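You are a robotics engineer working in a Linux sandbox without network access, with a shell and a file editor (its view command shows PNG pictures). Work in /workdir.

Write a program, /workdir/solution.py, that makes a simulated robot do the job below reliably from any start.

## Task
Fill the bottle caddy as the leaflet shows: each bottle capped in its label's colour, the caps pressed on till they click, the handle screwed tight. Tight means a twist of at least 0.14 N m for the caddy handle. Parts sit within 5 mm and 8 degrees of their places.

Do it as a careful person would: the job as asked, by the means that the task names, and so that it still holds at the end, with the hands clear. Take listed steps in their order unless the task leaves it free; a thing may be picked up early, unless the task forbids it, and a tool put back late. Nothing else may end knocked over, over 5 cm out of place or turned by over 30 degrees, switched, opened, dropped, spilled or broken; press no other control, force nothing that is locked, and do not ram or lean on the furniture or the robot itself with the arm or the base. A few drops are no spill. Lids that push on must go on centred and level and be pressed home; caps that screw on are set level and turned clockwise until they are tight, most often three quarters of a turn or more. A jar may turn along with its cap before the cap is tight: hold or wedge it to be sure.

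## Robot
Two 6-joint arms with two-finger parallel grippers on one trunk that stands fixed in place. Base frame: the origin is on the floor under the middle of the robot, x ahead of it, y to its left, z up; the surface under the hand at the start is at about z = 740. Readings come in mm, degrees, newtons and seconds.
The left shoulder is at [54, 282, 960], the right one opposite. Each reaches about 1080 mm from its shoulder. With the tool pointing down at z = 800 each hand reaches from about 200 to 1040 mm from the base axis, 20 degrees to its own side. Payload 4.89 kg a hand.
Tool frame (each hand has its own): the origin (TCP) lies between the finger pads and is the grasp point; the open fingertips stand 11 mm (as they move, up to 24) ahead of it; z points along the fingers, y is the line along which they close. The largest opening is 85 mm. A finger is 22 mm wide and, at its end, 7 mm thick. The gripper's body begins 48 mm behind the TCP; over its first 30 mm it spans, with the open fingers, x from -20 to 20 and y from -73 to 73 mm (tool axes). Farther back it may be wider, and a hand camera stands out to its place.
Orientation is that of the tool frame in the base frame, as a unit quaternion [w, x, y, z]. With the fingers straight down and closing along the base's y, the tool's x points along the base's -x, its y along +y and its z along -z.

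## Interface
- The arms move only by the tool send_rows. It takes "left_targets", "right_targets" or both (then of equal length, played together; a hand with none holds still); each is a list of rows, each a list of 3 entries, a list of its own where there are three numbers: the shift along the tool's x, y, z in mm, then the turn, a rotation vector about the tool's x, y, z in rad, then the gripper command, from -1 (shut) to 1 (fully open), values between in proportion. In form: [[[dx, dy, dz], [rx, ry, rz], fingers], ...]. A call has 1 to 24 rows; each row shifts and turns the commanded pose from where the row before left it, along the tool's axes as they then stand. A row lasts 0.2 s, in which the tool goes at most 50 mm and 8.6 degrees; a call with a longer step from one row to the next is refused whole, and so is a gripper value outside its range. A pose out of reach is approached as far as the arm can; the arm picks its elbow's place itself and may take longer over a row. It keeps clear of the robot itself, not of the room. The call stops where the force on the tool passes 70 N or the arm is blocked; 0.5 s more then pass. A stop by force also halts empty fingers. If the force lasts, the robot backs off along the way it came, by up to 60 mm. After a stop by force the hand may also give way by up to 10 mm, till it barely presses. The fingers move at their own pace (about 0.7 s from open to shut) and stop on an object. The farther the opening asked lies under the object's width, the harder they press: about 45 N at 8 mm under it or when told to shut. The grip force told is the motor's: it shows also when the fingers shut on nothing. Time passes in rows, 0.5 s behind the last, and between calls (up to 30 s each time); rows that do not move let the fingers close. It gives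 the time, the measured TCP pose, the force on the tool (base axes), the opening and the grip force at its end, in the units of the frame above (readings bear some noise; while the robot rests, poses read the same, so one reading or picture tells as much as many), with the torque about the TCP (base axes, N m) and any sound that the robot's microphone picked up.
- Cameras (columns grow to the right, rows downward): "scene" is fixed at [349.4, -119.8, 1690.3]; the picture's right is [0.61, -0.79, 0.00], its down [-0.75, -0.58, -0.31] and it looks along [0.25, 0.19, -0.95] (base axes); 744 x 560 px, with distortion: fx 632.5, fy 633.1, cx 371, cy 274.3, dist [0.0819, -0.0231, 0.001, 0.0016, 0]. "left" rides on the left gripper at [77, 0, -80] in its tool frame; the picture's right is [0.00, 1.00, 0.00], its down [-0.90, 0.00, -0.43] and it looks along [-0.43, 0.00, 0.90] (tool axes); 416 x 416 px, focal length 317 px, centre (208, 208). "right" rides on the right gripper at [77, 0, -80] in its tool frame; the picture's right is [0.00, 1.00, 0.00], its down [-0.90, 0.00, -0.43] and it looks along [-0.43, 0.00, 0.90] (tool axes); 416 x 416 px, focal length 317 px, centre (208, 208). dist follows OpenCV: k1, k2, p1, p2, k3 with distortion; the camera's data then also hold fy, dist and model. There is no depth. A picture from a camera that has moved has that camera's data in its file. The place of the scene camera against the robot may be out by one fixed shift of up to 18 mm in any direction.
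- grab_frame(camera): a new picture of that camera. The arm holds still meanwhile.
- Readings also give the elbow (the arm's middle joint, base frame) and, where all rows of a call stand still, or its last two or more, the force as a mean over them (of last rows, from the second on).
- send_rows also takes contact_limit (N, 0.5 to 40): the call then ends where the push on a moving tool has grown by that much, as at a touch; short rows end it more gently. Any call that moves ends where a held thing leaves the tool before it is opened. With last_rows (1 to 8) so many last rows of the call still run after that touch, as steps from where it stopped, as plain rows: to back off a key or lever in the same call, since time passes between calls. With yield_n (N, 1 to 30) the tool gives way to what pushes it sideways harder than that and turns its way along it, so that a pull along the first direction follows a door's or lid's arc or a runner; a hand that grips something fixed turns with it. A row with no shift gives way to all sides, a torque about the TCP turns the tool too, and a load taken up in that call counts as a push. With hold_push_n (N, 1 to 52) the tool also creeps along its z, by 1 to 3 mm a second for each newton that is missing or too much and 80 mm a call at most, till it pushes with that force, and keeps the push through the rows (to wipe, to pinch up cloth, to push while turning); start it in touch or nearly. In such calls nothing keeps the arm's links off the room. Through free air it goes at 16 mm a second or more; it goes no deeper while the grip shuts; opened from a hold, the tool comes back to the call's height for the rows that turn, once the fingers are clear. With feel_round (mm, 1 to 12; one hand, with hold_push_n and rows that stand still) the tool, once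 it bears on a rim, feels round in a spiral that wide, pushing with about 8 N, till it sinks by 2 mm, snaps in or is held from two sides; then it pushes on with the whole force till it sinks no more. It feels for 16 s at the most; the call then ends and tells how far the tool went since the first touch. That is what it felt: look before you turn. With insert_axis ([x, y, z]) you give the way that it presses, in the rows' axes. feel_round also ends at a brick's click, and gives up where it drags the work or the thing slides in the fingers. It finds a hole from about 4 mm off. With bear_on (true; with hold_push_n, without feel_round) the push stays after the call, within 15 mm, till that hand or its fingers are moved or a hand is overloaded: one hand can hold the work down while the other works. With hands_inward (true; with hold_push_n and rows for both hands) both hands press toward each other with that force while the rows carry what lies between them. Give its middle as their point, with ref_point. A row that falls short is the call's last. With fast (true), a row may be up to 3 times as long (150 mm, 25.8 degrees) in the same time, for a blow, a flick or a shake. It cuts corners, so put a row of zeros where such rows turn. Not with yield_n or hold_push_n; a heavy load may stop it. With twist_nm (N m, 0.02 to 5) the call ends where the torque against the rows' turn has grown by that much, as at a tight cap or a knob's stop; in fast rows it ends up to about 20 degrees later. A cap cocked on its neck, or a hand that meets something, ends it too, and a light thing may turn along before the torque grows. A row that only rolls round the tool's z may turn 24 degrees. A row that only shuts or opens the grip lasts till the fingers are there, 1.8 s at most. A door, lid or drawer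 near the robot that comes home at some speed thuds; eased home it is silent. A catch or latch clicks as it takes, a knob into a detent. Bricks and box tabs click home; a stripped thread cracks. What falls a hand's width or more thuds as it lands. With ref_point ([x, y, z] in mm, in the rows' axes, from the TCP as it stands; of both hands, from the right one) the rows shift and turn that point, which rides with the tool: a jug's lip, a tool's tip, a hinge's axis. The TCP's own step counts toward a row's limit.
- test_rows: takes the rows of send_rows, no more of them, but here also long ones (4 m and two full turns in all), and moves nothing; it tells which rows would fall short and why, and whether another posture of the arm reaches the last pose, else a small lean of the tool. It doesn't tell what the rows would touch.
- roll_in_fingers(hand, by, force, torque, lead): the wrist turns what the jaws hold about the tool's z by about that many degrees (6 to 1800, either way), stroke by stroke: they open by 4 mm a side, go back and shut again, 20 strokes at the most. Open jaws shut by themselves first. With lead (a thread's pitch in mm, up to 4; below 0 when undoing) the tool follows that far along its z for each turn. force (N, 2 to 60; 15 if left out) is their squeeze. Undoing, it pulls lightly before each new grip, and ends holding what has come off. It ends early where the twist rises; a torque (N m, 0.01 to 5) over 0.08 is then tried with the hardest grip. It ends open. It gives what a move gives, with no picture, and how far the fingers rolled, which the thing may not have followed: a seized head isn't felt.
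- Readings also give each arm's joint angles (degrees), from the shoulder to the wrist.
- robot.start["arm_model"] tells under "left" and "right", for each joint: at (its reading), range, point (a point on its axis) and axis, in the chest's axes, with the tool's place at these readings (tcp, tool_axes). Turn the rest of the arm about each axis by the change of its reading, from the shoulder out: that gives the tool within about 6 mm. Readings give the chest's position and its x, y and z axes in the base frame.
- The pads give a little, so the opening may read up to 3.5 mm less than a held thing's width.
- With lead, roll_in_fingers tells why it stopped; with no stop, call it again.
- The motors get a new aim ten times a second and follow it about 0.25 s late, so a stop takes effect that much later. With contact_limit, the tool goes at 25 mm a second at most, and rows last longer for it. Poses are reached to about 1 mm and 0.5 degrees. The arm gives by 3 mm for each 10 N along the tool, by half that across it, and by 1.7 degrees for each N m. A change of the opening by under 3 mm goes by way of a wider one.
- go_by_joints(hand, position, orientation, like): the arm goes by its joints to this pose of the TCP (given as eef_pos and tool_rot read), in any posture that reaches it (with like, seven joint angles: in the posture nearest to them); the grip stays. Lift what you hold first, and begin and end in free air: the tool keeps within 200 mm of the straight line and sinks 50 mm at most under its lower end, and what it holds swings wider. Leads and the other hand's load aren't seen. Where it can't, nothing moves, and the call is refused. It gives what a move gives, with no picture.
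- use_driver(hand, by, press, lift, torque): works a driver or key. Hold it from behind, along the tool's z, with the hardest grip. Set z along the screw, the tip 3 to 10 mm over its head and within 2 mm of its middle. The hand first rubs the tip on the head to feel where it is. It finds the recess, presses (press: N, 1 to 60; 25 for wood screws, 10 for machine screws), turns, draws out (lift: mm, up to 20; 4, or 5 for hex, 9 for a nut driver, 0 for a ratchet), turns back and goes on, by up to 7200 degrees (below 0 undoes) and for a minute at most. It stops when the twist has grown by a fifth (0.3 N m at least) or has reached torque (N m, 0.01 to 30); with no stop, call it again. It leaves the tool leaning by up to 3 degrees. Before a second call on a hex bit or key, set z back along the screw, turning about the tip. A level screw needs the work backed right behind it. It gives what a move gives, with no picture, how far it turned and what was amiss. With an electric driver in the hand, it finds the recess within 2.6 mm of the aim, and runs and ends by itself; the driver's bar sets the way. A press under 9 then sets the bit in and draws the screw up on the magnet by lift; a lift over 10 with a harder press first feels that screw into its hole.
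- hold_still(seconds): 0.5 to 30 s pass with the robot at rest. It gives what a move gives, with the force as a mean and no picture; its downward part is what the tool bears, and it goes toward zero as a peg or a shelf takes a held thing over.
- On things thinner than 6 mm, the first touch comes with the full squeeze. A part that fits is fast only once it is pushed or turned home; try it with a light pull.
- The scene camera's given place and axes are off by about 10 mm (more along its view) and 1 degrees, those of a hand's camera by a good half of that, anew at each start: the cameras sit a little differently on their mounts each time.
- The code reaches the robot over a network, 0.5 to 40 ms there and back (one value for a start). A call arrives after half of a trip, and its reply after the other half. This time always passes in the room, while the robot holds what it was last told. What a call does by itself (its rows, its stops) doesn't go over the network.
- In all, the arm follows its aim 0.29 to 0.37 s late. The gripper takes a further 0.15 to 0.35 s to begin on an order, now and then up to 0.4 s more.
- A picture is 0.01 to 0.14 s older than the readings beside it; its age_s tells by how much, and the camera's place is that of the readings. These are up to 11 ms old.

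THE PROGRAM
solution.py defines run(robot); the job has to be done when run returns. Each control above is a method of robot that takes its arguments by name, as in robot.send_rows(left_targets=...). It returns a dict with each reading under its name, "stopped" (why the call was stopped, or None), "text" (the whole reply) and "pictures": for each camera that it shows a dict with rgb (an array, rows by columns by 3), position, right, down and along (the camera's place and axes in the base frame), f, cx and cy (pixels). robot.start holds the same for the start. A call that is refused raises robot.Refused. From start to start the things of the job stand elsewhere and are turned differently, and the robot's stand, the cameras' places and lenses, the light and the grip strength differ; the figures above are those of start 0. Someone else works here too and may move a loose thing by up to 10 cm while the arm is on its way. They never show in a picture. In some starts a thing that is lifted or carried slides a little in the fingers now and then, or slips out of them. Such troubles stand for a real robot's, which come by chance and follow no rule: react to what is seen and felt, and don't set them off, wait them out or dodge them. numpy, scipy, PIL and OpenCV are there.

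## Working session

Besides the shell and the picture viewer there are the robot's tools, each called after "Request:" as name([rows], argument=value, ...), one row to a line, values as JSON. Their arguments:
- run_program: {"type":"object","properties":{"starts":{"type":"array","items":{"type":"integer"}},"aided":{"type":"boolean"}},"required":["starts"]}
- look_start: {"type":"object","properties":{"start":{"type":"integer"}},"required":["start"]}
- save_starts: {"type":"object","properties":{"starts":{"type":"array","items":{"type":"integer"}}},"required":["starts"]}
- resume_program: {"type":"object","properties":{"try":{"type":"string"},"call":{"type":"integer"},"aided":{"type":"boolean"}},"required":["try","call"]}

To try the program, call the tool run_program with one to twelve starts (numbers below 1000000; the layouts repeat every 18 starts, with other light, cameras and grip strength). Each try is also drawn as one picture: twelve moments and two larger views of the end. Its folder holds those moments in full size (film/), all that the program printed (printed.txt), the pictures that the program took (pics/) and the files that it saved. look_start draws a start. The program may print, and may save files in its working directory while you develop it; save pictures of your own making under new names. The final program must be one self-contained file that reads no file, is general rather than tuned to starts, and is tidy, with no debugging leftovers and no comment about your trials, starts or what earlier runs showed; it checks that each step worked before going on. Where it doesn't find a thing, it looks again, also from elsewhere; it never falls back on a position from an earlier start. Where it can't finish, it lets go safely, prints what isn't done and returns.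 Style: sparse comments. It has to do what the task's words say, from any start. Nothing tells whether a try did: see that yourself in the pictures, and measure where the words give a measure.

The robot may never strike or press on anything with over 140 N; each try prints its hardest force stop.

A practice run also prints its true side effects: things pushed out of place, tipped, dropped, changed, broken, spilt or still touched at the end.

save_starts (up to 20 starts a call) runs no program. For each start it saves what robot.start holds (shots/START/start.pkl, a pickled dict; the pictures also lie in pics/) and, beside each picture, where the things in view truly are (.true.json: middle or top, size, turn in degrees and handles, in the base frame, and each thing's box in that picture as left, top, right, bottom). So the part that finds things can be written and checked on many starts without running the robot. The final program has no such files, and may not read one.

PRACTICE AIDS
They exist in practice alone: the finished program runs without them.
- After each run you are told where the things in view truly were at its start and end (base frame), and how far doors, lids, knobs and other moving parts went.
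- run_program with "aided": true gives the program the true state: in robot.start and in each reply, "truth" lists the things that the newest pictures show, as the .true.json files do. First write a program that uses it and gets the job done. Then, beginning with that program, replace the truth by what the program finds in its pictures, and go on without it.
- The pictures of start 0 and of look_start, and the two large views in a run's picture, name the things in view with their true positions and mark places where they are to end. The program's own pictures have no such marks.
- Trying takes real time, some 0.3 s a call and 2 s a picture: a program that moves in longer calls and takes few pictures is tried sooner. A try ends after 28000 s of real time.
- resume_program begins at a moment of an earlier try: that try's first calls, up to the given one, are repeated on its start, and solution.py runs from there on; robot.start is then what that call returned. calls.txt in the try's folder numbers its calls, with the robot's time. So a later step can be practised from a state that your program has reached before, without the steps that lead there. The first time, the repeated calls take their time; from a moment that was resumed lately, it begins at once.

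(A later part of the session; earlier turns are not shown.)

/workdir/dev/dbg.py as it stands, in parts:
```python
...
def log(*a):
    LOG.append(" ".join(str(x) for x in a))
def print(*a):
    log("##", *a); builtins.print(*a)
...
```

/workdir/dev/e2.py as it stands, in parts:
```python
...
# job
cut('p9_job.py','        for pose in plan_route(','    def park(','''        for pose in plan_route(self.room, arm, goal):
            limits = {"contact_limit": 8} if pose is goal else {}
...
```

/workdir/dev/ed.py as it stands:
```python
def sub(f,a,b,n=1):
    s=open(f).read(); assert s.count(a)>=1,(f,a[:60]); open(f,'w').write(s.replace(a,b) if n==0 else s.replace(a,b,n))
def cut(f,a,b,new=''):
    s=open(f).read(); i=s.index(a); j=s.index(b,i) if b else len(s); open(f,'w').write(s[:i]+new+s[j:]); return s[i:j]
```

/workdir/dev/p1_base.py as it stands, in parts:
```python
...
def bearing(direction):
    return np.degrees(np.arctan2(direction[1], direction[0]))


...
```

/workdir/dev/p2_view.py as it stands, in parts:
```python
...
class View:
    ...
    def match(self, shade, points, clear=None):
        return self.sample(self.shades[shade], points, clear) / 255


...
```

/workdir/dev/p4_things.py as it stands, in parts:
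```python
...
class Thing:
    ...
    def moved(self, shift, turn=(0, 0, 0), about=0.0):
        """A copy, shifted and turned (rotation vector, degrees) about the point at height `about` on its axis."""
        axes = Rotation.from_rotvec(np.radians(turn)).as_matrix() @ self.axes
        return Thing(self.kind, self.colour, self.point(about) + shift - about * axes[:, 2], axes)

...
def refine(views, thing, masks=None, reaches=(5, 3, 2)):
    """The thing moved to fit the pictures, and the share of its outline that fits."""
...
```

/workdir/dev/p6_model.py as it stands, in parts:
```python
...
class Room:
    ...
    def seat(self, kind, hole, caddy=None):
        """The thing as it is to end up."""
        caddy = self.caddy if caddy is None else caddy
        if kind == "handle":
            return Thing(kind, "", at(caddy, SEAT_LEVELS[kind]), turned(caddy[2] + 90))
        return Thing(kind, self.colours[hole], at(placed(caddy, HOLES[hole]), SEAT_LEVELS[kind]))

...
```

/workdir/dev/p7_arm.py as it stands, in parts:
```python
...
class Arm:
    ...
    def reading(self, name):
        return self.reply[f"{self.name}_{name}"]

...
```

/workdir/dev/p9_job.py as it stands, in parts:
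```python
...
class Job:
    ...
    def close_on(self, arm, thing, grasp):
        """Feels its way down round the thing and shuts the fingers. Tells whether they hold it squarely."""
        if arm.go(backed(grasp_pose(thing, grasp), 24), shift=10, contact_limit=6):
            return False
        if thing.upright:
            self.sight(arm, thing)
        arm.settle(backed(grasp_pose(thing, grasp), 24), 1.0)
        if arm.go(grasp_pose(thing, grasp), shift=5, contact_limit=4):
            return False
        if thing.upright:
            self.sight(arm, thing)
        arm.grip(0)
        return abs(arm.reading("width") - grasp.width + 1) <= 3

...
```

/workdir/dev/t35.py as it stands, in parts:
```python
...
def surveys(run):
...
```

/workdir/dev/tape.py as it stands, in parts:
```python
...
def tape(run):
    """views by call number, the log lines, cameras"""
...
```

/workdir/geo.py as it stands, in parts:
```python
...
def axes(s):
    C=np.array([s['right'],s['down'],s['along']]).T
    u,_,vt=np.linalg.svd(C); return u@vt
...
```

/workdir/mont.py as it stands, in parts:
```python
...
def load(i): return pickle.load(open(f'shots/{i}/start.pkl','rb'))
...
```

```bash
cd /workdir/dev; L=../runs/019_start117/log.txt; n=$(grep -n "take handle" $L | head -1 | cut -d: -f1); tail -n +$n $L | grep -v "seat\|cand\|hollow\|pic\| # " | cut -c1-210 | grep -v "1130\|1080\|1100\|1010\|1079\|1099\|1129\|1009" | head -70
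```

```text
take handle [ 485.7 -221.9  748.6] right [ 482.7 -228.4  768.7 -115.1  -24.     0. ] -4.3
    r 609.9 [ 505.8 -178.9  925.5 -115.2  -24.    -0.1] F [0.6, 0.2, -0.5] T [0.03, 0.0, 0.01] w 29.7   
    r 612.1 [ 506.5 -182.1  887.7 -115.1  -23.9   -0.1] F [0.0, 0.8, -0.1] T [0.0, -0.01, -0.02] w 29.7 {'contact_limit': 8}  
  seen [0.  0.5 0. ] 0.68 0.1 True
    r 617.1 [ 484.6 -219.5  790.4 -115.1  -23.9   -0.1] F [0.1, 0.2, 1.0] T [0.0, 0.02, 0.0] w 29.7 {'contact_limit': 6}  
    r 618.0 [ 487.7 -218.7  791.4 -114.9  -24.2    0.4] F [-0.4, 0.6, 0.2] T [-0.01, 0.01, 0.0] w 29.7   
    r 619.6 [ 482.8 -227.1  768.7 -115.   -23.9   -0.3] F [0.6, -0.4, 0.5] T [0.03, 0.03, -0.03] w 29.7 {'contact_limit': 4}  
    r 620.9 [ 482.8 -227.   768.3 -115.2  -23.9   -0.3] F [-0.3, 0.0, 0.6] T [0.01, 0.01, 0.0] w 18.0   
    r 622.2 [ 482.8 -227.   768.4 -115.2  -23.9   -0.3] F [0.5, -0.3, -0.5] T [0.0, -0.02, -0.03] w 29.4   
## Looking again: the fingers did not close squarely on the handle.
    r 623.5 [ 482.8 -227.   768.4 -115.2  -23.9   -0.3] F [-0.3, 0.4, -0.1] T [-0.01, 0.01, 0.0] w 42.5   
    r 625.7 [ 510.1 -171.5  910.7 -115.1  -23.9   -0.2] F [0.0, 0.9, -0.1] T [-0.01, -0.02, -0.02] w 42.5   
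    r 626.6 [ 510.  -171.4  924.2 -115.1  -23.8   -0.2] F [-1.3, -0.7, 0.4] T [-0.01, 0.04, -0.03] w 42.5   
    r 632.4 [ 640.1   79.6 1012.6    0.    11.8    0. ] F [0.1, -1.0, 1.0] T [0.01, -0.01, 0.04] w 42.5   
    r 634.0 [ 671.3  -10.6 1098.2  -20.     0.2   -0.2] F [-0.5, -0.1, 0.3] T [-0.02, -0.01, -0.02] w 41.9   
    r 637.3 [ 537.6 -150.7 1082.     0.1    0.    -0.3] F [-0.2, 0.3, 0.4] T [0.01, 0.01, -0.02] w 42.0   
    r 640.4 [ 378.    60.2 1077.8    0.1    0.1   -0.1] F [-0.3, -0.1, 0.2] T [-0.02, -0.02, -0.01] w 42.0   
    l 647.2 [ 639.4  136.6 1008.6   -0.2   12.2   -0.4] F [0.6, 0.5, -0.6] T [-0.01, 0.03, -0.01] w 42.8   
    l 648.9 [ 669.3  231.2 1101.    19.9   -0.1   -0. ] F [0.7, 0.6, 0.9] T [0.03, 0.04, -0.01] w 42.8   
    l 653.8 [ 379.7  339.6 1081.2    0.     0.    -0.1] F [-1.0, -0.6, 0.2] T [0.01, -0.01, 0.04] w 42.4   
caddy [(array([619.3, 108.8,  -1.2]), np.float64(0.5206896551724138)), (array([619.4, 108.8,  -1.2]), np.float64(0.6135693215339233))]

survey [410, 412, 414, 416, 418, 420, 422, 425, 427, 429, 431, 433, 435, 437] lacking {}
take handle [ 485.  -221.9  748.6] right [ 482.  -228.4  768.7   65.2   24.     0. ] -4.2
    r 675.0 [ 400.2 -421.1 1131.1    0.     0.1    0.2] F [0.4, 0.5, -0.6] T [-0.01, 0.0, -0.01] w 29.1   
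    l 677.0 [ 402.8  421.1 1131.5   -0.     0.1   -0.3] F [0.4, 0.5, -0.5] T [-0.01, -0.01, -0.01] w 42.6   
    r 680.0 [ 505.  -180.1  922.7   65.3   24.2    0.1] F [1.1, -0.7, 0.2] T [-0.03, 0.03, 0.0] w 29.1   
    r 682.1 [ 503.8 -181.   888.9   65.1   24.    -0.3] F [-0.2, -0.3, -0.5] T [-0.01, -0.03, 0.01] w 29.1 {'contact_limit': 8}  
  seen [-0.2  0.1  0. ] 0.8 0.1 True
    r 687.3 [ 487.2 -218.1  791.8   65.1   24.    -0.3] F [1.1, 0.2, 0.0] T [-0.02, -0.01, 0.0] w 29.1 {'contact_limit': 6}  
    r 688.2 [ 485.9 -220.   789.9   65.3   24.1    0.2] F [-0.1, -0.5, -0.8] T [0.01, -0.01, 0.01] w 29.1   
    r 689.9 [ 481.1 -227.1  768.8   65.3   24.1    0.2] F [-0.5, -0.2, 0.2] T [-0.03, 0.02, 0.01] w 29.1 {'contact_limit': 4}  
    r 691.1 [ 481.  -227.2  768.9   65.3   23.6    0.3] F [0.8, -0.1, 0.2] T [-0.02, 0.02, -0.01] w 18.1   
    r 692.4 [ 481.2 -227.3  767.9   65.3   23.6    0.3] F [-0.6, 0.9, 0.3] T [0.02, 0.03, 0.01] w 29.2   
## Looking again: the fingers did not close squarely on the handle.
    r 693.7 [ 481.2 -227.3  767.9   65.3   23.6    0.3] F [0.1, -0.3, 0.1] T [0.02, 0.0, 0.0] w 42.2   
    r 695.9 [ 506.5 -171.1  912.9   65.3   23.6    0.3] F [-0.5, -0.4, 0.2] T [0.0, 0.0, 0.01] w 42.2   
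    r 696.8 [ 507.  -170.   924.2   65.3   23.6    0.3] F [-0.7, 0.1, 0.9] T [0.04, 0.01, -0.01] w 42.2   
    r 704.6 [ 710.  -160.4 1101.8    0.3   -0.1    0.1] F [0.2, -1.3, 0.1] T [0.01, -0.01, -0.03] w 42.2   
    r 707.7 [ 381.1 -118.2 1081.5    0.1   -0.3   -0. ] F [-0.7, -0.3, 0.3] T [-0.02, -0.03, 0.05] w 42.6   
    r 709.4 [ 377.    56.6 1078.8    0.1    0.3    0. ] F [-0.2, 0.2, 0.6] T [0.03, 0.0, -0.01] w 42.6   
    r 712.4 [ 401.6 -416.6 1128.6    0.1    0.2    0.3] F [0.0, -0.8, 0.1] T [0.02, 0.01, 0.03] w 42.6   
    l 716.4 [ 529.4  118.5 1125.7    0.    -0.1    0. ] F [0.2, 0.0, 0.0] T [0.0, 0.02, 0.03] w 42.6   
    l 719.7 [ 637.5  139.9 1011.5   -0.1   12.4   -0.2] F [0.1, 0.2, -0.5] T [0.0, -0.01, -0.01] w 42.6   
    l 721.5 [ 669.8  228.6 1098.4   20.2   -0.1   -0.2] F [-0.3, 0.0, 0.1] T [0.01, 0.01, 0.0] w 42.5   
    l 723.1 [ 710.5  379.5 1105.8    0.1   -0.     0.2] F [-0.4, 0.3, 0.7] T [-0.01, 0.0, 0.02] w 42.7   
    l 724.0 [ 708.3  378.9 1098.5    0.2   -0.     0.3] F [0.0, 0.6, 1.0] T [-0.01, 0.01, 0.03] w 42.6 {'contact_limit': 8}  
    l 725.7 [ 539.7  369.9 1078.7   -0.3   -0.    -0.2] F [0.2, 0.3, 0.5] T [0.0, -0.04, -0.01] w 42.6   
    l 727.3 [ 378.8  340.2 1078.6    0.2   -0.1   -0.1] F [0.3, -0.2, -0.1] T [0.0, -0.03, 0.04] w 42.6   
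    l 729.0 [ 379.1  159.3 1081.    -0.3    0.2    0.2] F [0.5, 1.1, -0.1] T [0.02, -0.01, 0.01] w 42.9   
caddy [(array([619.2, 108.9,  -1.2]), np.float64(0.5263157894736842)), (array([619.3, 108.9,  -1.2]), np.float64(0.6176046176046176))]

survey [452, 454, 456, 458, 460, 462, 464, 469, 471, 473, 476, 478, 480, 482] lacking {}
take handle [ 483.3 -220.9  748.6] right [ 480.4 -227.4  768.7 -113.9  -24.     0. ] -9.1
    l 755.0 [ 396.8  416.9 1128.7    0.2    0.    -0.3] F [-0.2, -0.3, 0.3] T [-0.02, 0.04, 0.02] w 42.9   
    r 760.1 [ 503.1 -181.7  927.  -114.1  -23.9    0. ] F [0.0, -0.3, -0.4] T [-0.03, 0.02, -0.04] w 29.2   
    r 762.4 [ 500.9 -180.   887.2 -114.   -23.8   -0. ] F [0.3, -0.3, 0.0] T [0.05, -0.01, -0.01] w 29.2 {'contact_limit': 8}  
  seen [ 0.1 -0.3  0. ] 0.75 -0.2 True
    r 767.4 [ 484.  -217.8  790.6 -114.   -23.8   -0. ] F [0.2, 0.1, 1.2] T [0.02, -0.01, -0.02] w 29.2 {'contact_limit': 6}  
    r 768.3 [ 484.9 -218.8  790.7 -113.7  -24.2    0.2] F [0.1, -0.8, 0.6] T [0.03, 0.02, 0.0] w 29.2   
    r 769.9 [ 480.5 -227.4  767.8 -114.1  -23.8   -0. ] F [-0.3, 0.6, -0.3] T [0.01, 0.0, -0.01] w 29.2 {'contact_limit': 4}  
    r 771.2 [ 480.5 -227.4  767.8 -114.1  -23.8   -0.2] F [-1.0, 0.6, -0.2] T [-0.01, 0.02, 0.02] w 18.1   
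    r 772.7 [ 480.5 -227.4  767.8 -114.1  -23.8   -0.2] F [0.0, -0.5, 0.3] T [0.02, -0.01, 0.01] w 30.0   
## Looking again: the fingers did not close squarely on the handle.
    r 774.0 [ 480.4 -227.4  767.8 -114.1  -23.8   -0.2] F [-0.3, -0.3, 0.5] T [0.03, 0.04, 0.03] w 42.1   
    r 776.2 [ 507.6 -168.   911.4 -114.1  -23.8   -0.2] F [-0.2, -0.2, -0.7] T [-0.02, -0.02, -0.01] w 42.1   
    r 777.1 [ 507.9 -167.8  924.2 -114.1  -23.8   -0.2] F [0.8, -1.4, 0.1] T [0.02, -0.03, 0.0] w 42.1   
    r 782.9 [ 640.5   78.4 1008.6    0.2   12.2    0.1] F [0.4, -0.3, -1.2] T [-0.02, 0.0, -0.01] w 42.1   
    r 784.7 [ 668.5  -10.4 1101.4  -20.1    0.3   -0.1] F [-0.6, -0.6, -0.1] T [0.04, -0.02, 0.01] w 42.1   
    r 787.8 [ 539.7 -151.8 1078.3    0.2   -0.5    0.2] F [-1.1, -0.9, -0.3] T [0.0, 0.01, -0.02] w 42.1   
```

View /workdir/runs/019_start117/film.png

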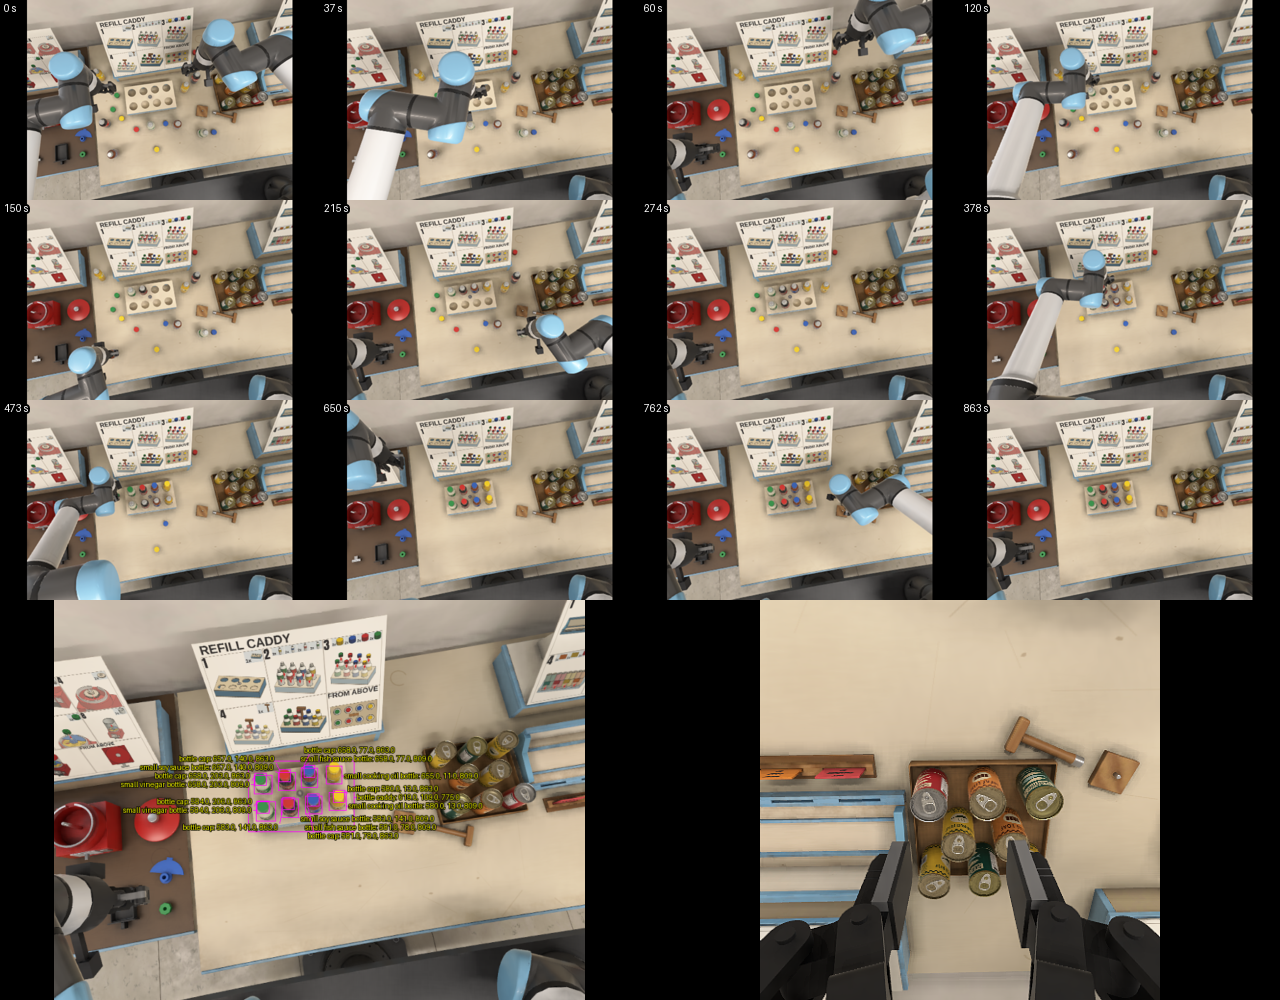

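```bash
cd /workdir/dev; python3 - <<'E'
import glob,re,numpy as np
for f in sorted(glob.glob('../runs/01[4-9]_*/log.txt')):
    L=open(f).read().split('\n')
    for i,l in enumerate(L):
        if l.startswith('take handle'):
            n=[float(x) for x in re.findall(r'-?\d+\.?\d*',l)]
            if n[2]<741 or abs(n[2]-755)<1: continue
            ws=[]
            for m in L[i+1:i+30]:
                g=re.search(r' w ([\d.]+)',m)
                if g: ws.append(float(g.group(1)))
                if m.startswith('##') or m.startswith('take'): break
            w=[x for x in ws if x<22]
            print(f.split('/')[2], l[12:], 'd',round(float(np.hypot(n[0]-n[3],n[1]-n[4]))), w[:2])
E
ls ../runs/019_start117/pics | tail -3; grep -n "take handle" -A12 ../runs/019_start117/log.txt | grep pic
```

```text
014_start27 [ 485.5 -221.3  748.6] right [ 482.4 -227.8  768.7 -115.   -24.     0. ] -4.2 d 7 [18.0, 18.0]
014_start27 [286.   29.3 748.6] left [366.7  29.  767.8  -0.2  40.    0. ] 11.1 d 81 [14.8, 14.8]
017_start52 [ 573.1 -221.3  748.6] right [ 585.9 -244.1  769.9  -60.7    2.     0. ] 2.8 d 26 [16.7, 16.7]
017_start52 [327.2   0.3 748.6] left [408.    0.2 767.8  -0.1  40.    0. ] 11.1 d 81 [14.7, 14.7]
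018_start50 [ 581.6 -284.   748.6] right [ 593.3 -285.7  767.5   -8.4   -7.     0. ] -2.9 d 12 [17.9]
018_start50 [ 581.6 -285.   748.6] right [ 593.3 -286.7  767.5   -8.1   -7.2    0. ] -9.6 d 12 []
018_start50 [ 582.  -284.1  748.6] right [ 593.5 -285.8  767.6   -8.5   -7.7    0. ] -6.7 d 12 [17.5, 17.5]
018_start50 [447.3 113.6 748.6] left [528.2 113.7 767.8   0.1  40.    0. ] 11.1 d 81 [14.8, 14.8]
019_start117 [ 485.7 -221.9  748.6] right [ 482.7 -228.4  768.7 -115.1  -24.     0. ] -4.3 d 7 [18.0]
019_start117 [ 485.  -221.9  748.6] right [ 482.  -228.4  768.7   65.2   24.     0. ] -4.2 d 7 [18.1]
019_start117 [ 483.3 -220.9  748.6] right [ 480.4 -227.4  768.7 -113.9  -24.     0. ] -9.1 d 7 [18.1]
019_start117 [ 482.8 -221.   748.6] right [ 480.  -227.5  768.7   66.2   24.     0. ] -9.2 d 7 [17.9]
019_start124 [ 572.  -219.8  748.6] right [ 591.5 -254.3  772.8  -60.6    1.3    0. ] 3.3 d 40 [14.9, 14.9]
019_start124 [326.5  -0.8 748.6] right [407.3  -0.3 767.8   0.4  40.    0. ] 11.1 d 81 [15.1, 15.1]
578_left.png
583_right.json
583_right.png
574-    pic 400
660-    pic 442
750-    pic 488
840-    pic 533
```

```bash
cd /workdir/dev; python3 - <<'E'
from ed import *
sub('p9_job.py','return abs(arm.reading("width") - grasp.width + 1) <= 3','return abs(arm.reading("width") - grasp.width) < 4')
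E
cat sumlog.py | head -30; for s in 118 120 115 117 108 111 112 113 114 124; do python3 sumlog.py 019_start$s 2>&1 | cut -c1-260 | head -12; done
```

```text
import sys,glob,re
for d in sorted(glob.glob(f'/workdir/runs/{sys.argv[1]}*'),key=lambda d:int(d.split('start')[1])):
    try: L=open(d+'/log.txt').read().split('\n')
    except: print(d,'no log'); continue
    o=[]; cur=''; z=[]
    for i,l in enumerate(L):
        if l.startswith('take'): w=l.split(); cur=w[1][0]+w[2][0] if w[1]!='handle' else 'h'; o.append(cur)
        if l.startswith('##'): o.append('['+l[3:].replace('Looking again: ','')+f' @{i}]')
        if l.startswith('  tight'): o.append('TIGHT')
        if l.startswith('real'): o.append(f'{float(l.split()[1]):.0f}s')
    print(d.split('/')[-1],' '.join(o))
019_start118 gb rb bb yb gb rb bb yb gc rc bc yc gc rc bc yc h [The caddy is filled, capped and has its handle. @724] 1201s
019_start120 gc gb rb bb yb gb rb bb yb gc rc bc [the blue cap is no longer where it was. @422] bc yc gc rc bc yc h [The caddy is filled, capped and has its handle. @863] 1424s
019_start115 yc gb rb bb yb gb rb bb yb gc rc bc yc gc rc [the red cap slipped out of the fingers. @509] rc bc [the blue cap slipped out of the fingers. @624] bc yc h [The caddy is filled, capped and has its handle. @911] 1456s
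019_start117 gb rb bb yb gb rb bb yb gc rc bc yc gc rc bc yc h [the fingers did not close squarely on the handle. @580] h [the fingers did not close squarely on the handle. @666] h [the fingers did not close squarely on the handle. @757] h [Stopped: the finger
019_start108 gb rb bb yb [the yellow bottle slipped out of the fingers. @201] yb gb rb bb yb gc rc bc yc gc rc bc yc h [The caddy is filled, capped and has its handle. @794] 1285s
019_start111 gb rb bb yb gb rb bb yb gc rc bc yc gc [the green cap is no longer where it was. @491] gc rc bc yc h [The caddy is filled, capped and has its handle. @867] 1399s
019_start112 gb rb bb yb gb rb bb yb gc rc bc yc gc rc bc yc h [The caddy is filled, capped and has its handle. @701] 1180s
019_start113 gb rb bb yb gb rb bb yb gc rc bc yc gc rc bc yc h [The caddy is filled, capped and has its handle. @724] 1273s
019_start114 gb rb bb yb gb rb bb yb gc rc bc yc gc rc bc yc h [The caddy is filled, capped and has its handle. @741] 1297s
019_start124 bc gb [the caddy is no longer where it was. @143] gb rb bb yb gb rb bb yb gc rc bc yc gc bc yc h rc h h [The caddy is filled, capped and has its handle. @897] 1496s
```

```bash
cd /workdir/dev; python3 - <<'E'
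import glob,re,numpy as np
for f in sorted(glob.glob('../runs/01[4-9]_*/log.txt')):
    L=open(f).read().split('\n')
    for i,l in enumerate(L):
        if 'slipped' in l and l.startswith('##'):
            k=max(j for j in range(i) if L[j].startswith('take'))
            rows=[m for m in L[k:i] if re.match(r'\s+[lr] \d',m)]
            print(f.split('/')[2],L[k][5:50],'->',rows[-1][4:52], '| prev', rows[-2][4:40])
S={'seen':[],'neck':[],'placed':[]}
for f in sorted(glob.glob('../runs/019_*/log.txt')):
    for l in open(f):
        w=l.split()
        if l.startswith('  seen'): 
            n=[float(x) for x in re.findall(r'-?\d+\.?\d*',l)]; S['seen'].append((n[3],np.hypot(n[0],n[1]),'True' in l,f[-11:-8]))
        if l.startswith('  neck'):
            n=[float(x) for x in re.findall(r'-?\d+\.?\d*',l)]; S['neck'].append((n[3],np.hypot(n[0],n[1])))
        if l.startswith('  placed'): S['placed'].append(float(w[1]))
print(sorted([s for s in S['seen'] if s[2]])[:6]); print(sorted(S['seen'],key=lambda s:-s[1])[:5]); print(sorted(S['neck'])[:4],max(s[1] for s in S['neck'])); print(sorted(S['placed'])[:6])
E
```

```text
014_start20 green bottle [486.2  34.2 740. ] left [486.2  -> l 132.2 [485.6  34.4 927.6  -0.3  -0.1  -0.3] F  | prev l 130.2 [485.4  34.5 871.4  -0.3  -0
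014_start31 green bottle [ 628.7 -209.6  740. ] right [ 6 -> r 222.5 [ 629.1 -209.7  942.6   -0.2    0.2   -0 | prev r 220.4 [ 628.5 -209.8  872.6   -0.2
017_start36 blue cap [ 494.7 -162.6  740. ] right [ 494.7 -> r 665.8 [ 495.3 -162.8  841.5    0.3    0.    -0 | prev r 663.6 [ 494.6 -162.5  769.3    0.3
017_start37 blue bottle [471.4 151.1 740. ] left [471.4 1 -> l 462.7 [471.4 149.9 945.6   0.3   0.2   0.2] F  | prev l 460.2 [471.9 151.2 872.1   0.3   0
017_start52 blue bottle [ 648. -206.  740.] right [ 648.  -> r 317.1 [ 648.7 -205.9  935.8    0.     0.2    0 | prev r 314.8 [ 648.9 -205.2  872.     0. 
017_start52 red cap [487.7 284.7 740. ] left [487.7 284.7 -> l 636.7 [645.3  88.3 921.9   0.    0.    0. ] F  | prev l 633.6 [489.2 285.  840.8   0.    0
018_start46 green bottle [492.5 227.6 740. ] left [492.5  -> l 89.9 [492.  226.5 941.7  -0.1  -0.2   0.3] F [ | prev l 87.9 [492.6 228.1 871.9  -0.1  -0.
018_start46 green bottle [444.1 -48.5 740. ] left [444.1  -> l 433.2 [443.4 -47.2 946.3   0.3  -0.2   0.2] F  | prev r 429.1 [ 401.2 -421.  1130.    -0.1
018_start46 red bottle [ 680.6 -128.6  740. ] right [ 680 -> r 479.8 [ 680.  -126.4  943.8    0.    -0.3    0 | prev r 477.5 [ 680.8 -127.6  871.9    0. 
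019_start108 yellow bottle [ 701.5 -203.3  740. ] right [  -> r 192.3 [ 701.7 -203.8  934.7   -0.     0.5   -0 | prev r 190.4 [ 702.1 -203.7  871.9   -0. 
019_start115 red cap [437.6 -12.6 740. ] right [437.6 -12. -> r 533.5 [569.   -2.  950.1   0.    0.2   0.1] F  | prev r 531.2 [438.8 -12.8 841.3   0.    0
019_start115 blue cap [ 633.3 -217.5  740. ] right [ 633.3 -> r 621.0 [ 604.5 -143.2  924.8   38.2    0.2    0 | prev r 619.1 [ 633.3 -216.6  899.8   74.6
[(0.31, np.float64(0.6708203932499369), True, '115'), (0.33, np.float64(0.2), True, '108'), (0.35, np.float64(0.5099019513592785), True, '113'), (0.43, np.float64(0.41231056256176607), True, '111'), (0.43, np.float64(0.41231056256176607), True, '112'), (0.43, np.float64(0.8246211251235321), True, '118')]
[(0.57, np.float64(5.882176467941097), True, '114'), (0.85, np.float64(3.6878177829171546), True, '112'), (0.51, np.float64(3.5735136770411273), True, '113'), (0.63, np.float64(3.0413812651491097), True, '115'), (0.96, np.float64(2.3194827009486403), True, '113')]
[(0.38, np.float64(1.2041594578792294)), (0.39, np.float64(1.3038404810405297)), (0.4, np.float64(0.41231056256176607)), (0.4, np.float64(1.3038404810405297))] 2.8861739379323623
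[1.0, 1.0, 1.0, 1.0, 1.0, 1.0]
```

```bash
cd /workdir/dev; for r in 017_start52 019_start115 017_start36; do grep "^take\|^##" ../runs/$r/log.txt | grep -A1 -B1 "cap slipped" | cut -c1-120; done; grep -n "take red cap \[437" -A16 ../runs/019_start115/log.txt | cut -c1-220 | tail -6; python3 - <<'E'
import pickle
T=pickle.load(open('/workdir/runs/019_start115/tape.pkl','rb'))
for n,k,r in T:
    if 'left the tool' in str(r.get('stopped')) or 'thud' in str(r.get('heard')): print(r['clock'],r['stopped'],r.get('heard'))
E
```

```text
take red cap [487.7 284.7 740. ] left [487.7 284.7 769.2   0.    0.    0. ] 10.9
## Looking again: the red cap slipped out of the fingers.
take red cap [647.2 133.4 740. ] left [647.2 137.6 771.2 -90.  -15.    0. ] 4.7
take red cap [437.6 -12.6 740. ] right [437.6 -12.6 769.2   0.    0.    0. ] 10.9
## Looking again: the red cap slipped out of the fingers.
take red cap [503.   -6.7 740. ] right [498.8  -6.7 771.2   0.  -15.    0. ] 8.3
take blue cap [ 633.3 -217.5  740. ] right [ 633.3 -217.5  769.2   75.     0.     0. ] 10.2
## Looking again: the blue cap slipped out of the fingers.
take blue cap [ 627.6 -213.9  740. ] right [ 627.6 -213.9  769.2   75.     0.     0. ] 10.2
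take blue cap [ 494.7 -162.6  740. ] right [ 494.7 -162.6  769.2    0.     0.     0. ] 10.9
## Looking again: the blue cap slipped out of the fingers.
take yellow cap [508.1 -55.6 740. ] right [508.1 -55.6 769.2   0.    0.    0. ] 10.9
503-    r 527.1 [438.6 -11.8 768.9   0.    0.2   0.1] F [-0.4, 0.6, -0.5] T [0.04, 0.0, 0.0] w 42.5 {'contact_limit': 4}  
504-    pic 356
505-  seen [0.  0.3 0. ] 0.56 0.0 True
506-    r 529.1 [438.5 -11.8 768.7   0.    0.2   0.1] F [-0.2, -0.5, 0.0] T [0.01, 0.01, 0.0] w 26.9   
507-    r 531.2 [438.8 -12.8 841.3   0.    0.2   0.1] F [0.2, 0.2, -0.2] T [0.01, 0.0, -0.02] w 26.9   
508-    # 359
533.5 stopped in row 6 (right hand): the held thing left the tool; the commanded pose is now the measured one thud
621.0 stopped in row 7 (right hand): the held thing left the tool; the commanded pose is now the measured one thud
```

```bash
cd /workdir/dev; grep -il "crack" ../runs/*/log.txt; python3 - <<'E'
import glob,re,numpy as np
for f in sorted(glob.glob('../runs/019_*/log.txt')):
    L=open(f).read().split('\n')
    k=[i for i,l in enumerate(L) if 'twist_nm' in l]
    if not k: continue
    cal=[l for l in L[:k[-1]] if l.startswith('calibrated')][-1]
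    rows=[]
    for l in L[k[-1]:]:
        if l.startswith('  placed'): break
        if re.match(r'\s+[lr] \d',l): rows.append([float(x) for x in re.findall(r'-?\d+\.?\d*',l)])
    g=[r for r in rows if r[13]<22]
    print(f.split('/')[2], 'strokes',len(k),'yaw',g[-1][4],'z',g[-1][3],'Tz',[r[12] for r in g[-6:]], cal[16:42])
E
ls ../runs/019_start120/film
```

```text
019_start108 strokes 24 yaw -87.2 z 929.2 Tz [0.2, 0.24, 0.26, 0.21, 0.24, 0.23] [679.9  -5.7  -3.1] 0.81 [
019_start111 strokes 25 yaw 49.9 z 928.2 Tz [0.19, 0.24, 0.27, 0.23, 0.26, 0.26] [622.6  74.9  -0.9] 0.81 [
019_start112 strokes 25 yaw 71.8 z 928.4 Tz [0.2, 0.22, 0.26, 0.23, 0.24, 0.25] [737.5  10.    2.6] 0.83 [
019_start113 strokes 24 yaw -75.9 z 928.8 Tz [0.18, 0.24, 0.21, 0.26, 0.23, 0.26] [705.9 -72.4  11.2] 0.7 [ 
019_start114 strokes 24 yaw -90.1 z 928.9 Tz [0.2, 0.26, 0.25, 0.25, 0.26, 0.26] [741.2  86.1  -8.1] 0.71 [
019_start115 strokes 24 yaw -81.8 z 928.7 Tz [0.14, 0.24, 0.23, 0.24, 0.24, 0.25] [608.8 -33.9   0.2] 0.78 [
019_start118 strokes 24 yaw -84.7 z 928.1 Tz [0.19, 0.23, 0.22, 0.27, 0.28, 0.25] [624.1  70.7  -3.2] 0.81 [
019_start120 strokes 25 yaw 33.8 z 928.5 Tz [0.17, 0.21, 0.22, 0.21, 0.23, 0.26] [710.1 120.2  -0. ] 0.84 [
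019_start124 strokes 24 yaw -84.3 z 928.3 Tz [0.17, 0.23, 0.24, 0.25, 0.26, 0.23] [659.8  20.3  -0.1] 0.83 [
00_0s.png
01_42s.png
02_66s.png
03_132s.png
04_165s.png
05_234s.png
06_293s.png
07_408s.png
08_504s.png
09_697s.png
10_817s.png
11_910s.png
```

View /workdir/runs/019_start124/film.png

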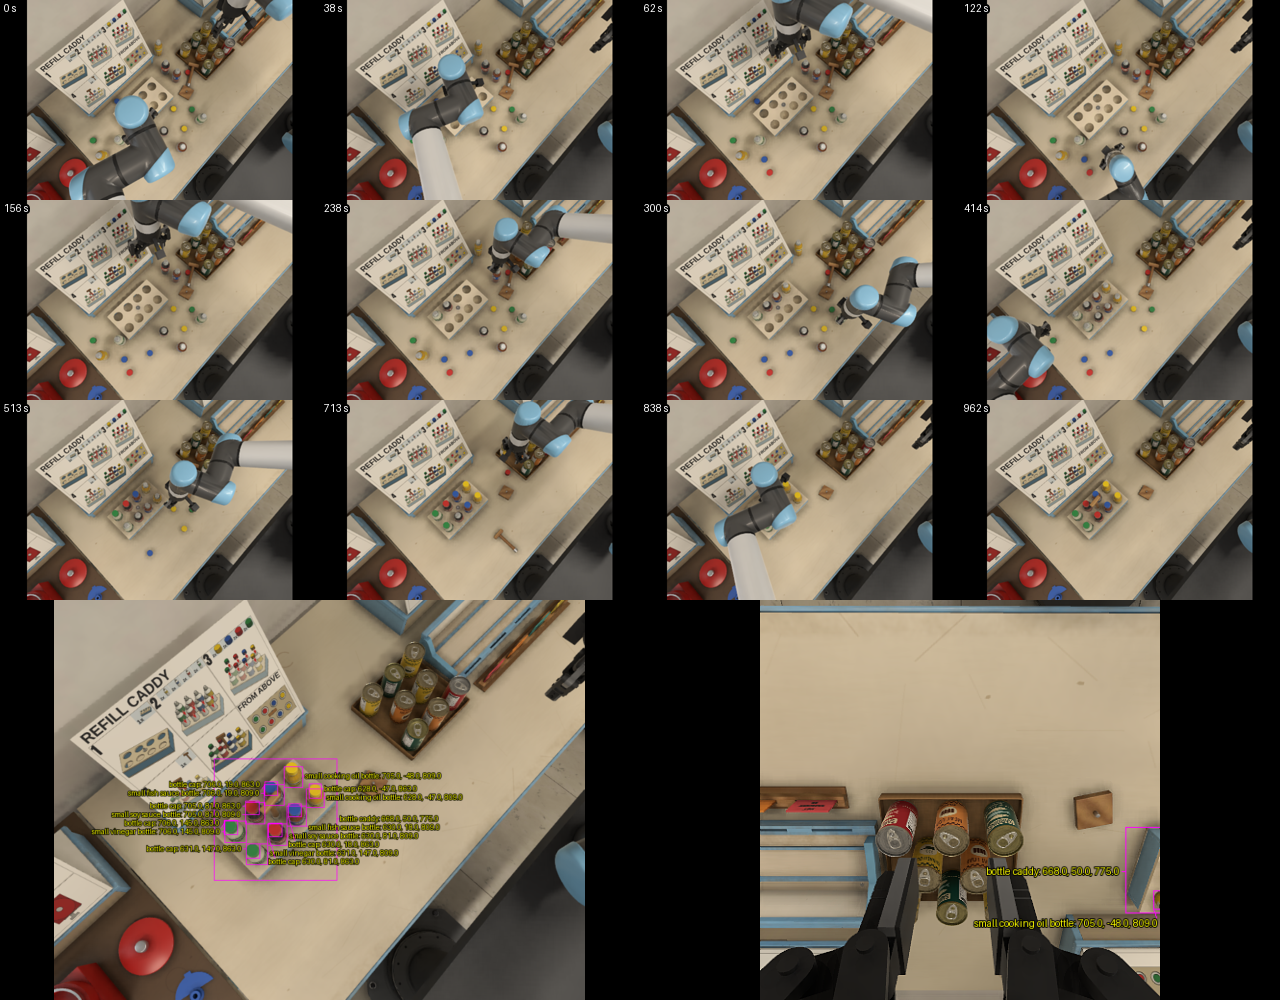

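```bash
cd /workdir/dev; python3 - <<'E'
import glob,re,numpy as np
for f in sorted(glob.glob('../runs/01[479]_*/log.txt')):
    L=open(f).read().split('\n')
    k=[i for i,l in enumerate(L) if 'twist_nm' in l]
    if len(k)<20: continue
    N=lambda l:[float(x) for x in re.findall(r'-?\d+\.?\d*',l)]
    cal=N([l for l in L[:k[-1]] if l.startswith('calibrated')][-1])
    rows=[]
    for l in L[k[-1]:]:
        if l.startswith('  placed'): break
        if re.match(r'\s+[lr] \d',l): rows.append(N(l))
    g=[r for r in rows if r[13]<22]
    r0=N(L[k[0]-1]); r1=[N(L[i]) for i in k[:3]]
    print(f.split('/')[2][-3:], len(k),'end',round((g[-1][4]-cal[2])%180-90),'| touch yaw',round(r0[4]-cal[2]),'z',r0[3],'F',r0[7:10],'then z',[r[3] for r in r1],'F',[r[9] for r in r1], 'xy',np.round(np.array(r0[1:3])-cal[:2],1), 'stop' if 'stopped' in L[k[0]-1] else '')
E
```

```text
t19 24 end -1 | touch yaw 96 z 937.8 F [0.2, -0.2, -0.4] then z [935.2, 935.0, 934.8] F [4.8, 3.7, 2.7] xy [-0.3 -1.7] 
t20 24 end 9 | touch yaw 96 z 939.3 F [0.7, -0.2, -0.3] then z [938.8, 938.7, 938.5] F [4.2, 3.9, 3.9] xy [-0.6  0.6] stopTraceback (most recent call last):
  File "<stdin>", line 14, in <module>
IndexError: list index out of range
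```

```bash
cd /workdir/dev; python3 - <<'E'
import glob,re,numpy as np
for f in sorted(glob.glob('../runs/01[789]_*/log.txt')):
    L=open(f).read().split('\n')
    k=[i for i,l in enumerate(L) if 'twist_nm' in l]
    if len(k)<20: continue
    N=lambda l:[float(x) for x in re.findall(r'-?\d+\.?\d*',l)]
    cal=N([l for l in L[:k[-1]] if l.startswith('calibrated')][-1])
    rows=[]
    for l in L[k[-1]:]:
        if l.startswith('  placed'): break
        if re.match(r'\s+[lr] \d',l): rows.append(N(l))
    g=[r for r in rows if r[13]<22]
    if not g: continue
    l0=[l for l in L[:k[0]] if re.match(r'\s+[lr] \d',l)][-1]
    r0=N(l0); r1=[N(L[i]) for i in k[:3]]
    print(f.split('/')[2][-3:], len(k),'end',round((g[-1][4]-cal[2])%180-90),'| z',r0[3],'F',r0[9],'then z',[r[3] for r in r1],'F',[r[9] for r in r1], 'stop' if 'stopped' in l0 else '')
E
python3 - <<'E'
import glob,json
seen=set()
for f in glob.glob('/workdir/shots/*/pics/*.true.json')+glob.glob('/workdir/start0/pics/*.true.json'):
    d=json.load(open(f)); d=d if isinstance(d,list) else d.get('things',d)
    for t in d:
        if isinstance(t,dict) and 'handle' in t.get('name','') and len(seen)<2: seen.add(f); print(t)
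E
```

```text
t26 25 end -19 | z 943.9 F 0.2 then z [935.1, 935.0, 934.6] F [4.1, 4.2, 3.8] stop
t33 24 end 8 | z 938.1 F -0.1 then z [937.9, 937.8, 937.6] F [4.7, 4.3, 5.1] stop
t35 24 end 9 | z 936.6 F -0.9 then z [936.4, 936.2, 935.9] F [5.1, 5.3, 4.5] stop
t36 24 end 7 | z 936.2 F 1.7 then z [936.2, 935.8, 935.4] F [3.5, 5.5, 3.1] stop
t37 24 end 6 | z 937.0 F -0.4 then z [935.8, 935.4, 935.3] F [3.6, 4.4, 3.3] 
t38 24 end 10 | z 936.7 F 0.5 then z [935.9, 935.6, 935.4] F [2.1, 4.1, 3.5] 
t47 25 end -43 | z 945.4 F 0.9 then z [936.2, 936.0, 935.8] F [1.3, 3.1, 2.9] stop
t52 24 end 8 | z 939.5 F 1.1 then z [939.8, 939.6, 939.2] F [4.9, 4.0, 6.3] stop
t50 24 end 6 | z 936.2 F -1.5 then z [935.9, 935.6, 935.4] F [4.9, 4.9, 3.9] stop
t51 24 end 9 | z 937.6 F 1.1 then z [937.4, 937.2, 936.8] F [5.2, 5.7, 3.6] stop
t53 27 end 48 | z 944.1 F -0.2 then z [943.9, 940.5, 935.1] F [5.6, -0.4, 5.4] stop
t58 26 end 69 | z 944.6 F 0.4 then z [944.6, 935.9, 935.7] F [3.9, -1.0, 2.8] stop
108 24 end 6 | z 936.4 F -0.7 then z [935.5, 935.3, 935.1] F [5.8, 3.1, 4.9] 
111 25 end -39 | z 943.9 F 0.9 then z [935.0, 934.7, 934.5] F [6.0, 5.2, 3.0] stop
112 25 end -21 | z 943.9 F -0.7 then z [935.6, 935.5, 935.5] F [4.7, 3.2, 3.5] stop
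113 24 end 3 | z 937.5 F 0.8 then z [935.8, 935.7, 935.4] F [4.6, 3.5, 4.7] 
114 24 end 8 | z 935.2 F -0.5 then z [935.0, 934.7, 934.8] F [4.8, 2.4, 4.8] stop
115 24 end 8 | z 936.1 F -0.9 then z [935.2, 935.0, 934.5] F [3.1, 3.7, 3.3] 
118 24 end 8 | z 935.6 F -1.5 then z [935.4, 935.1, 934.8] F [3.7, 5.9, 5.4] stop
120 25 end -56 | z 947.0 F 0.3 then z [941.7, 938.1, 937.9] F [-1.3, 3.4, 3.6] stop
124 24 end 6 | z 937.5 F -0.9 then z [935.8, 935.6, 935.4] F [3.8, 4.0, 4.1] 
```

```bash
cd /workdir/dev; cat tape.py; cat replay.py | head -30; cat > t40.py <<'E'
from t35 import *
for run in sys.argv[1:]:
    r,V=list(surveys(run))[-1]
    s=r.seat('handle',None); best=max((refine(V,s.moved(np.zeros(3),(0,0,a))) for a in range(-75,91,15)),key=lambda f:f[1])
    t,sh=best; print(run,'bar off',round((bearing(t.axes[:,0])-bearing(s.axes[:,0])+90)%180-90,1),'xy',t.foot-s.foot,round(sh,2))
E
python3 t40.py 019_start108 019_start113 019_start114 019_start115 019_start118 019_start124 019_start111 019_start120
```

```text
from h import *
import re
def tape(run):
    """views by call number, the log lines, cameras"""
    d=glob.glob(f'/workdir/runs/{run}*')[0] if '_' not in run else f'/workdir/runs/{run}'
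    T=pickle.load(open(d+'/tape.pkl','rb')); L=open(d+'/log.txt').read().split('\n')
    cams={}; V={}; last=T[0][2]
    for k,(n,kw,r) in enumerate(T):
        if n=='grab_frame':
            h=kw['camera']; p=r['pictures'][h]
            if h not in cams: cams[h]=Camera(p,np.array(last[h+'_eef_pos']),Q(last[h+'_tool_rot']))
            V[k]=(p,h,last[h+'_eef_pos'],last[h+'_width'])
        elif n!='start': last=r
    def view(k):
        p,h,tcp,w=V[k]; v=View(p,cams[h],tcp,w); v.hand=h; v.k=k; return v
    cad=None
    for h in('right','left'):
        W=[view(k) for k in V if V[k][1]==h][:5] if 0 else [view(k) for k in [k for k in V if V[k][1]==h][:5]]
        cad=np.array([float(x) for x in re.search(r'\[(.*?)\]',[l for l in L if l.startswith('calibrated '+h)][0]).group(1).split()])
        cad,_=fit_caddy(W,cad,(16,12,8,5,3),calibrate=True); cams[h].tint=np.median([v.tint for v in W],0)
        for v in W: v.balance()
        cad,_=fit_caddy(W,cad,(3,2,2),calibrate=True)
    return view,L,T,cad
def nums(s): return np.array([float(x) for x in re.findall(r'-?\d+\.?\d*(?:e-?\d+)?',s)])
def holds(L):
    """(kind, colour, pic before closing, pic in hand, line)"""
    out=[]; pic=None
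    for l in L:
        if l.startswith('take'): w=l.split(); kind,col=('handle','') if w[1]=='handle' else (w[2],w[1])
        if l.startswith('    pic'): pic=int(l.split()[1])
        if l.startswith('  seen'): pre=pic
        if l.startswith('  in hand'): out.append((kind,col,pre,pic,l))
    return out
def nominal(v,kind,col):
    g=GRIPS[kind]; t=Thing(kind,col,np.array([0,0,tip_reach(g.width)+g.height]),DOWN.copy())
    return t.carried_by(v.tcp,v.tool)
import sys,pickle,gc,types
class End(BaseException): pass
class Refused(Exception): pass
class Replay:
    Refused=Refused
    def __init__(s,run,last):
        s.T=pickle.load(open(f'/workdir/runs/{run}/tape.pkl','rb')); s.k=0; s.start=s.T[0][2]; s.last=min(last,len(s.T)-1)
    def __getattr__(s,name):
        def call(**kw):
            if s.k>=s.last: raise End
            s.k+=1; assert s.T[s.k][0]==name,(s.k,name); return s.T[s.k][2]
        return call
def replay(run,last,cache=True):
    """state of the try's own program just before call last+1, rebuilt in the present classes"""
    import os,h
    fn=f'/workdir/dev/o1/state_{run}_{last}.pkl'
    if not os.path.exists(fn):
        m=types.ModuleType('sol'); sys.modules['sol']=m; ns=m.__dict__; exec(compile(open(f'/workdir/runs/{run}/solution.py').read(),'sol','exec'),ns)
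        ns['builtins']=types.SimpleNamespace(print=lambda *a:None)
        R=Replay(run,last); job=ns['Job'](ns['Taped'](R))
        try: job.work()
        except End: pass
        t=lambda x: x and (x.kind,x.colour,x.foot,x.axes)
        pickle.dump(({**job.room.__dict__,'loose':[t(x) for x in job.room.loose]},[(a.pose,a.axes,a.opening,t(a.load),a.span) for a in job.arms],R.start),open(fn,'wb'))
    r,A,start=pickle.load(open(fn,'rb'))
    job=h.Job(types.SimpleNamespace(start=start)); job.room.__dict__.update(r); job.room.loose=[h.Thing(*x) for x in r['loose']]
    for a,s in zip(job.arms,A): a.pose,a.axes,a.opening,a.load,a.span=s; a.load=a.load and h.Thing(*a.load)
    return job
019_start108 bar off 5.9 xy [0.52 0.08 0.  ] 0.79
019_start113 bar off 2.2 xy [ 1.32 -0.06  0.  ] 0.75
019_start114 bar off 7.9 xy [ 0.17 -0.07  0.  ] 0.89
019_start115 bar off 8.6 xy [0.31 0.07 0.  ] 0.79
019_start118 bar off 7.9 xy [ 0.46 -0.02  0.  ] 0.86
019_start124 bar off 5.9 xy [0.41 0.01 0.  ] 0.83
019_start111 bar off -37.8 xy [0.35 0.1  0.  ] 0.83
019_start120 bar off -56.1 xy [ 0.34 -0.04  0.  ] 0.84
```

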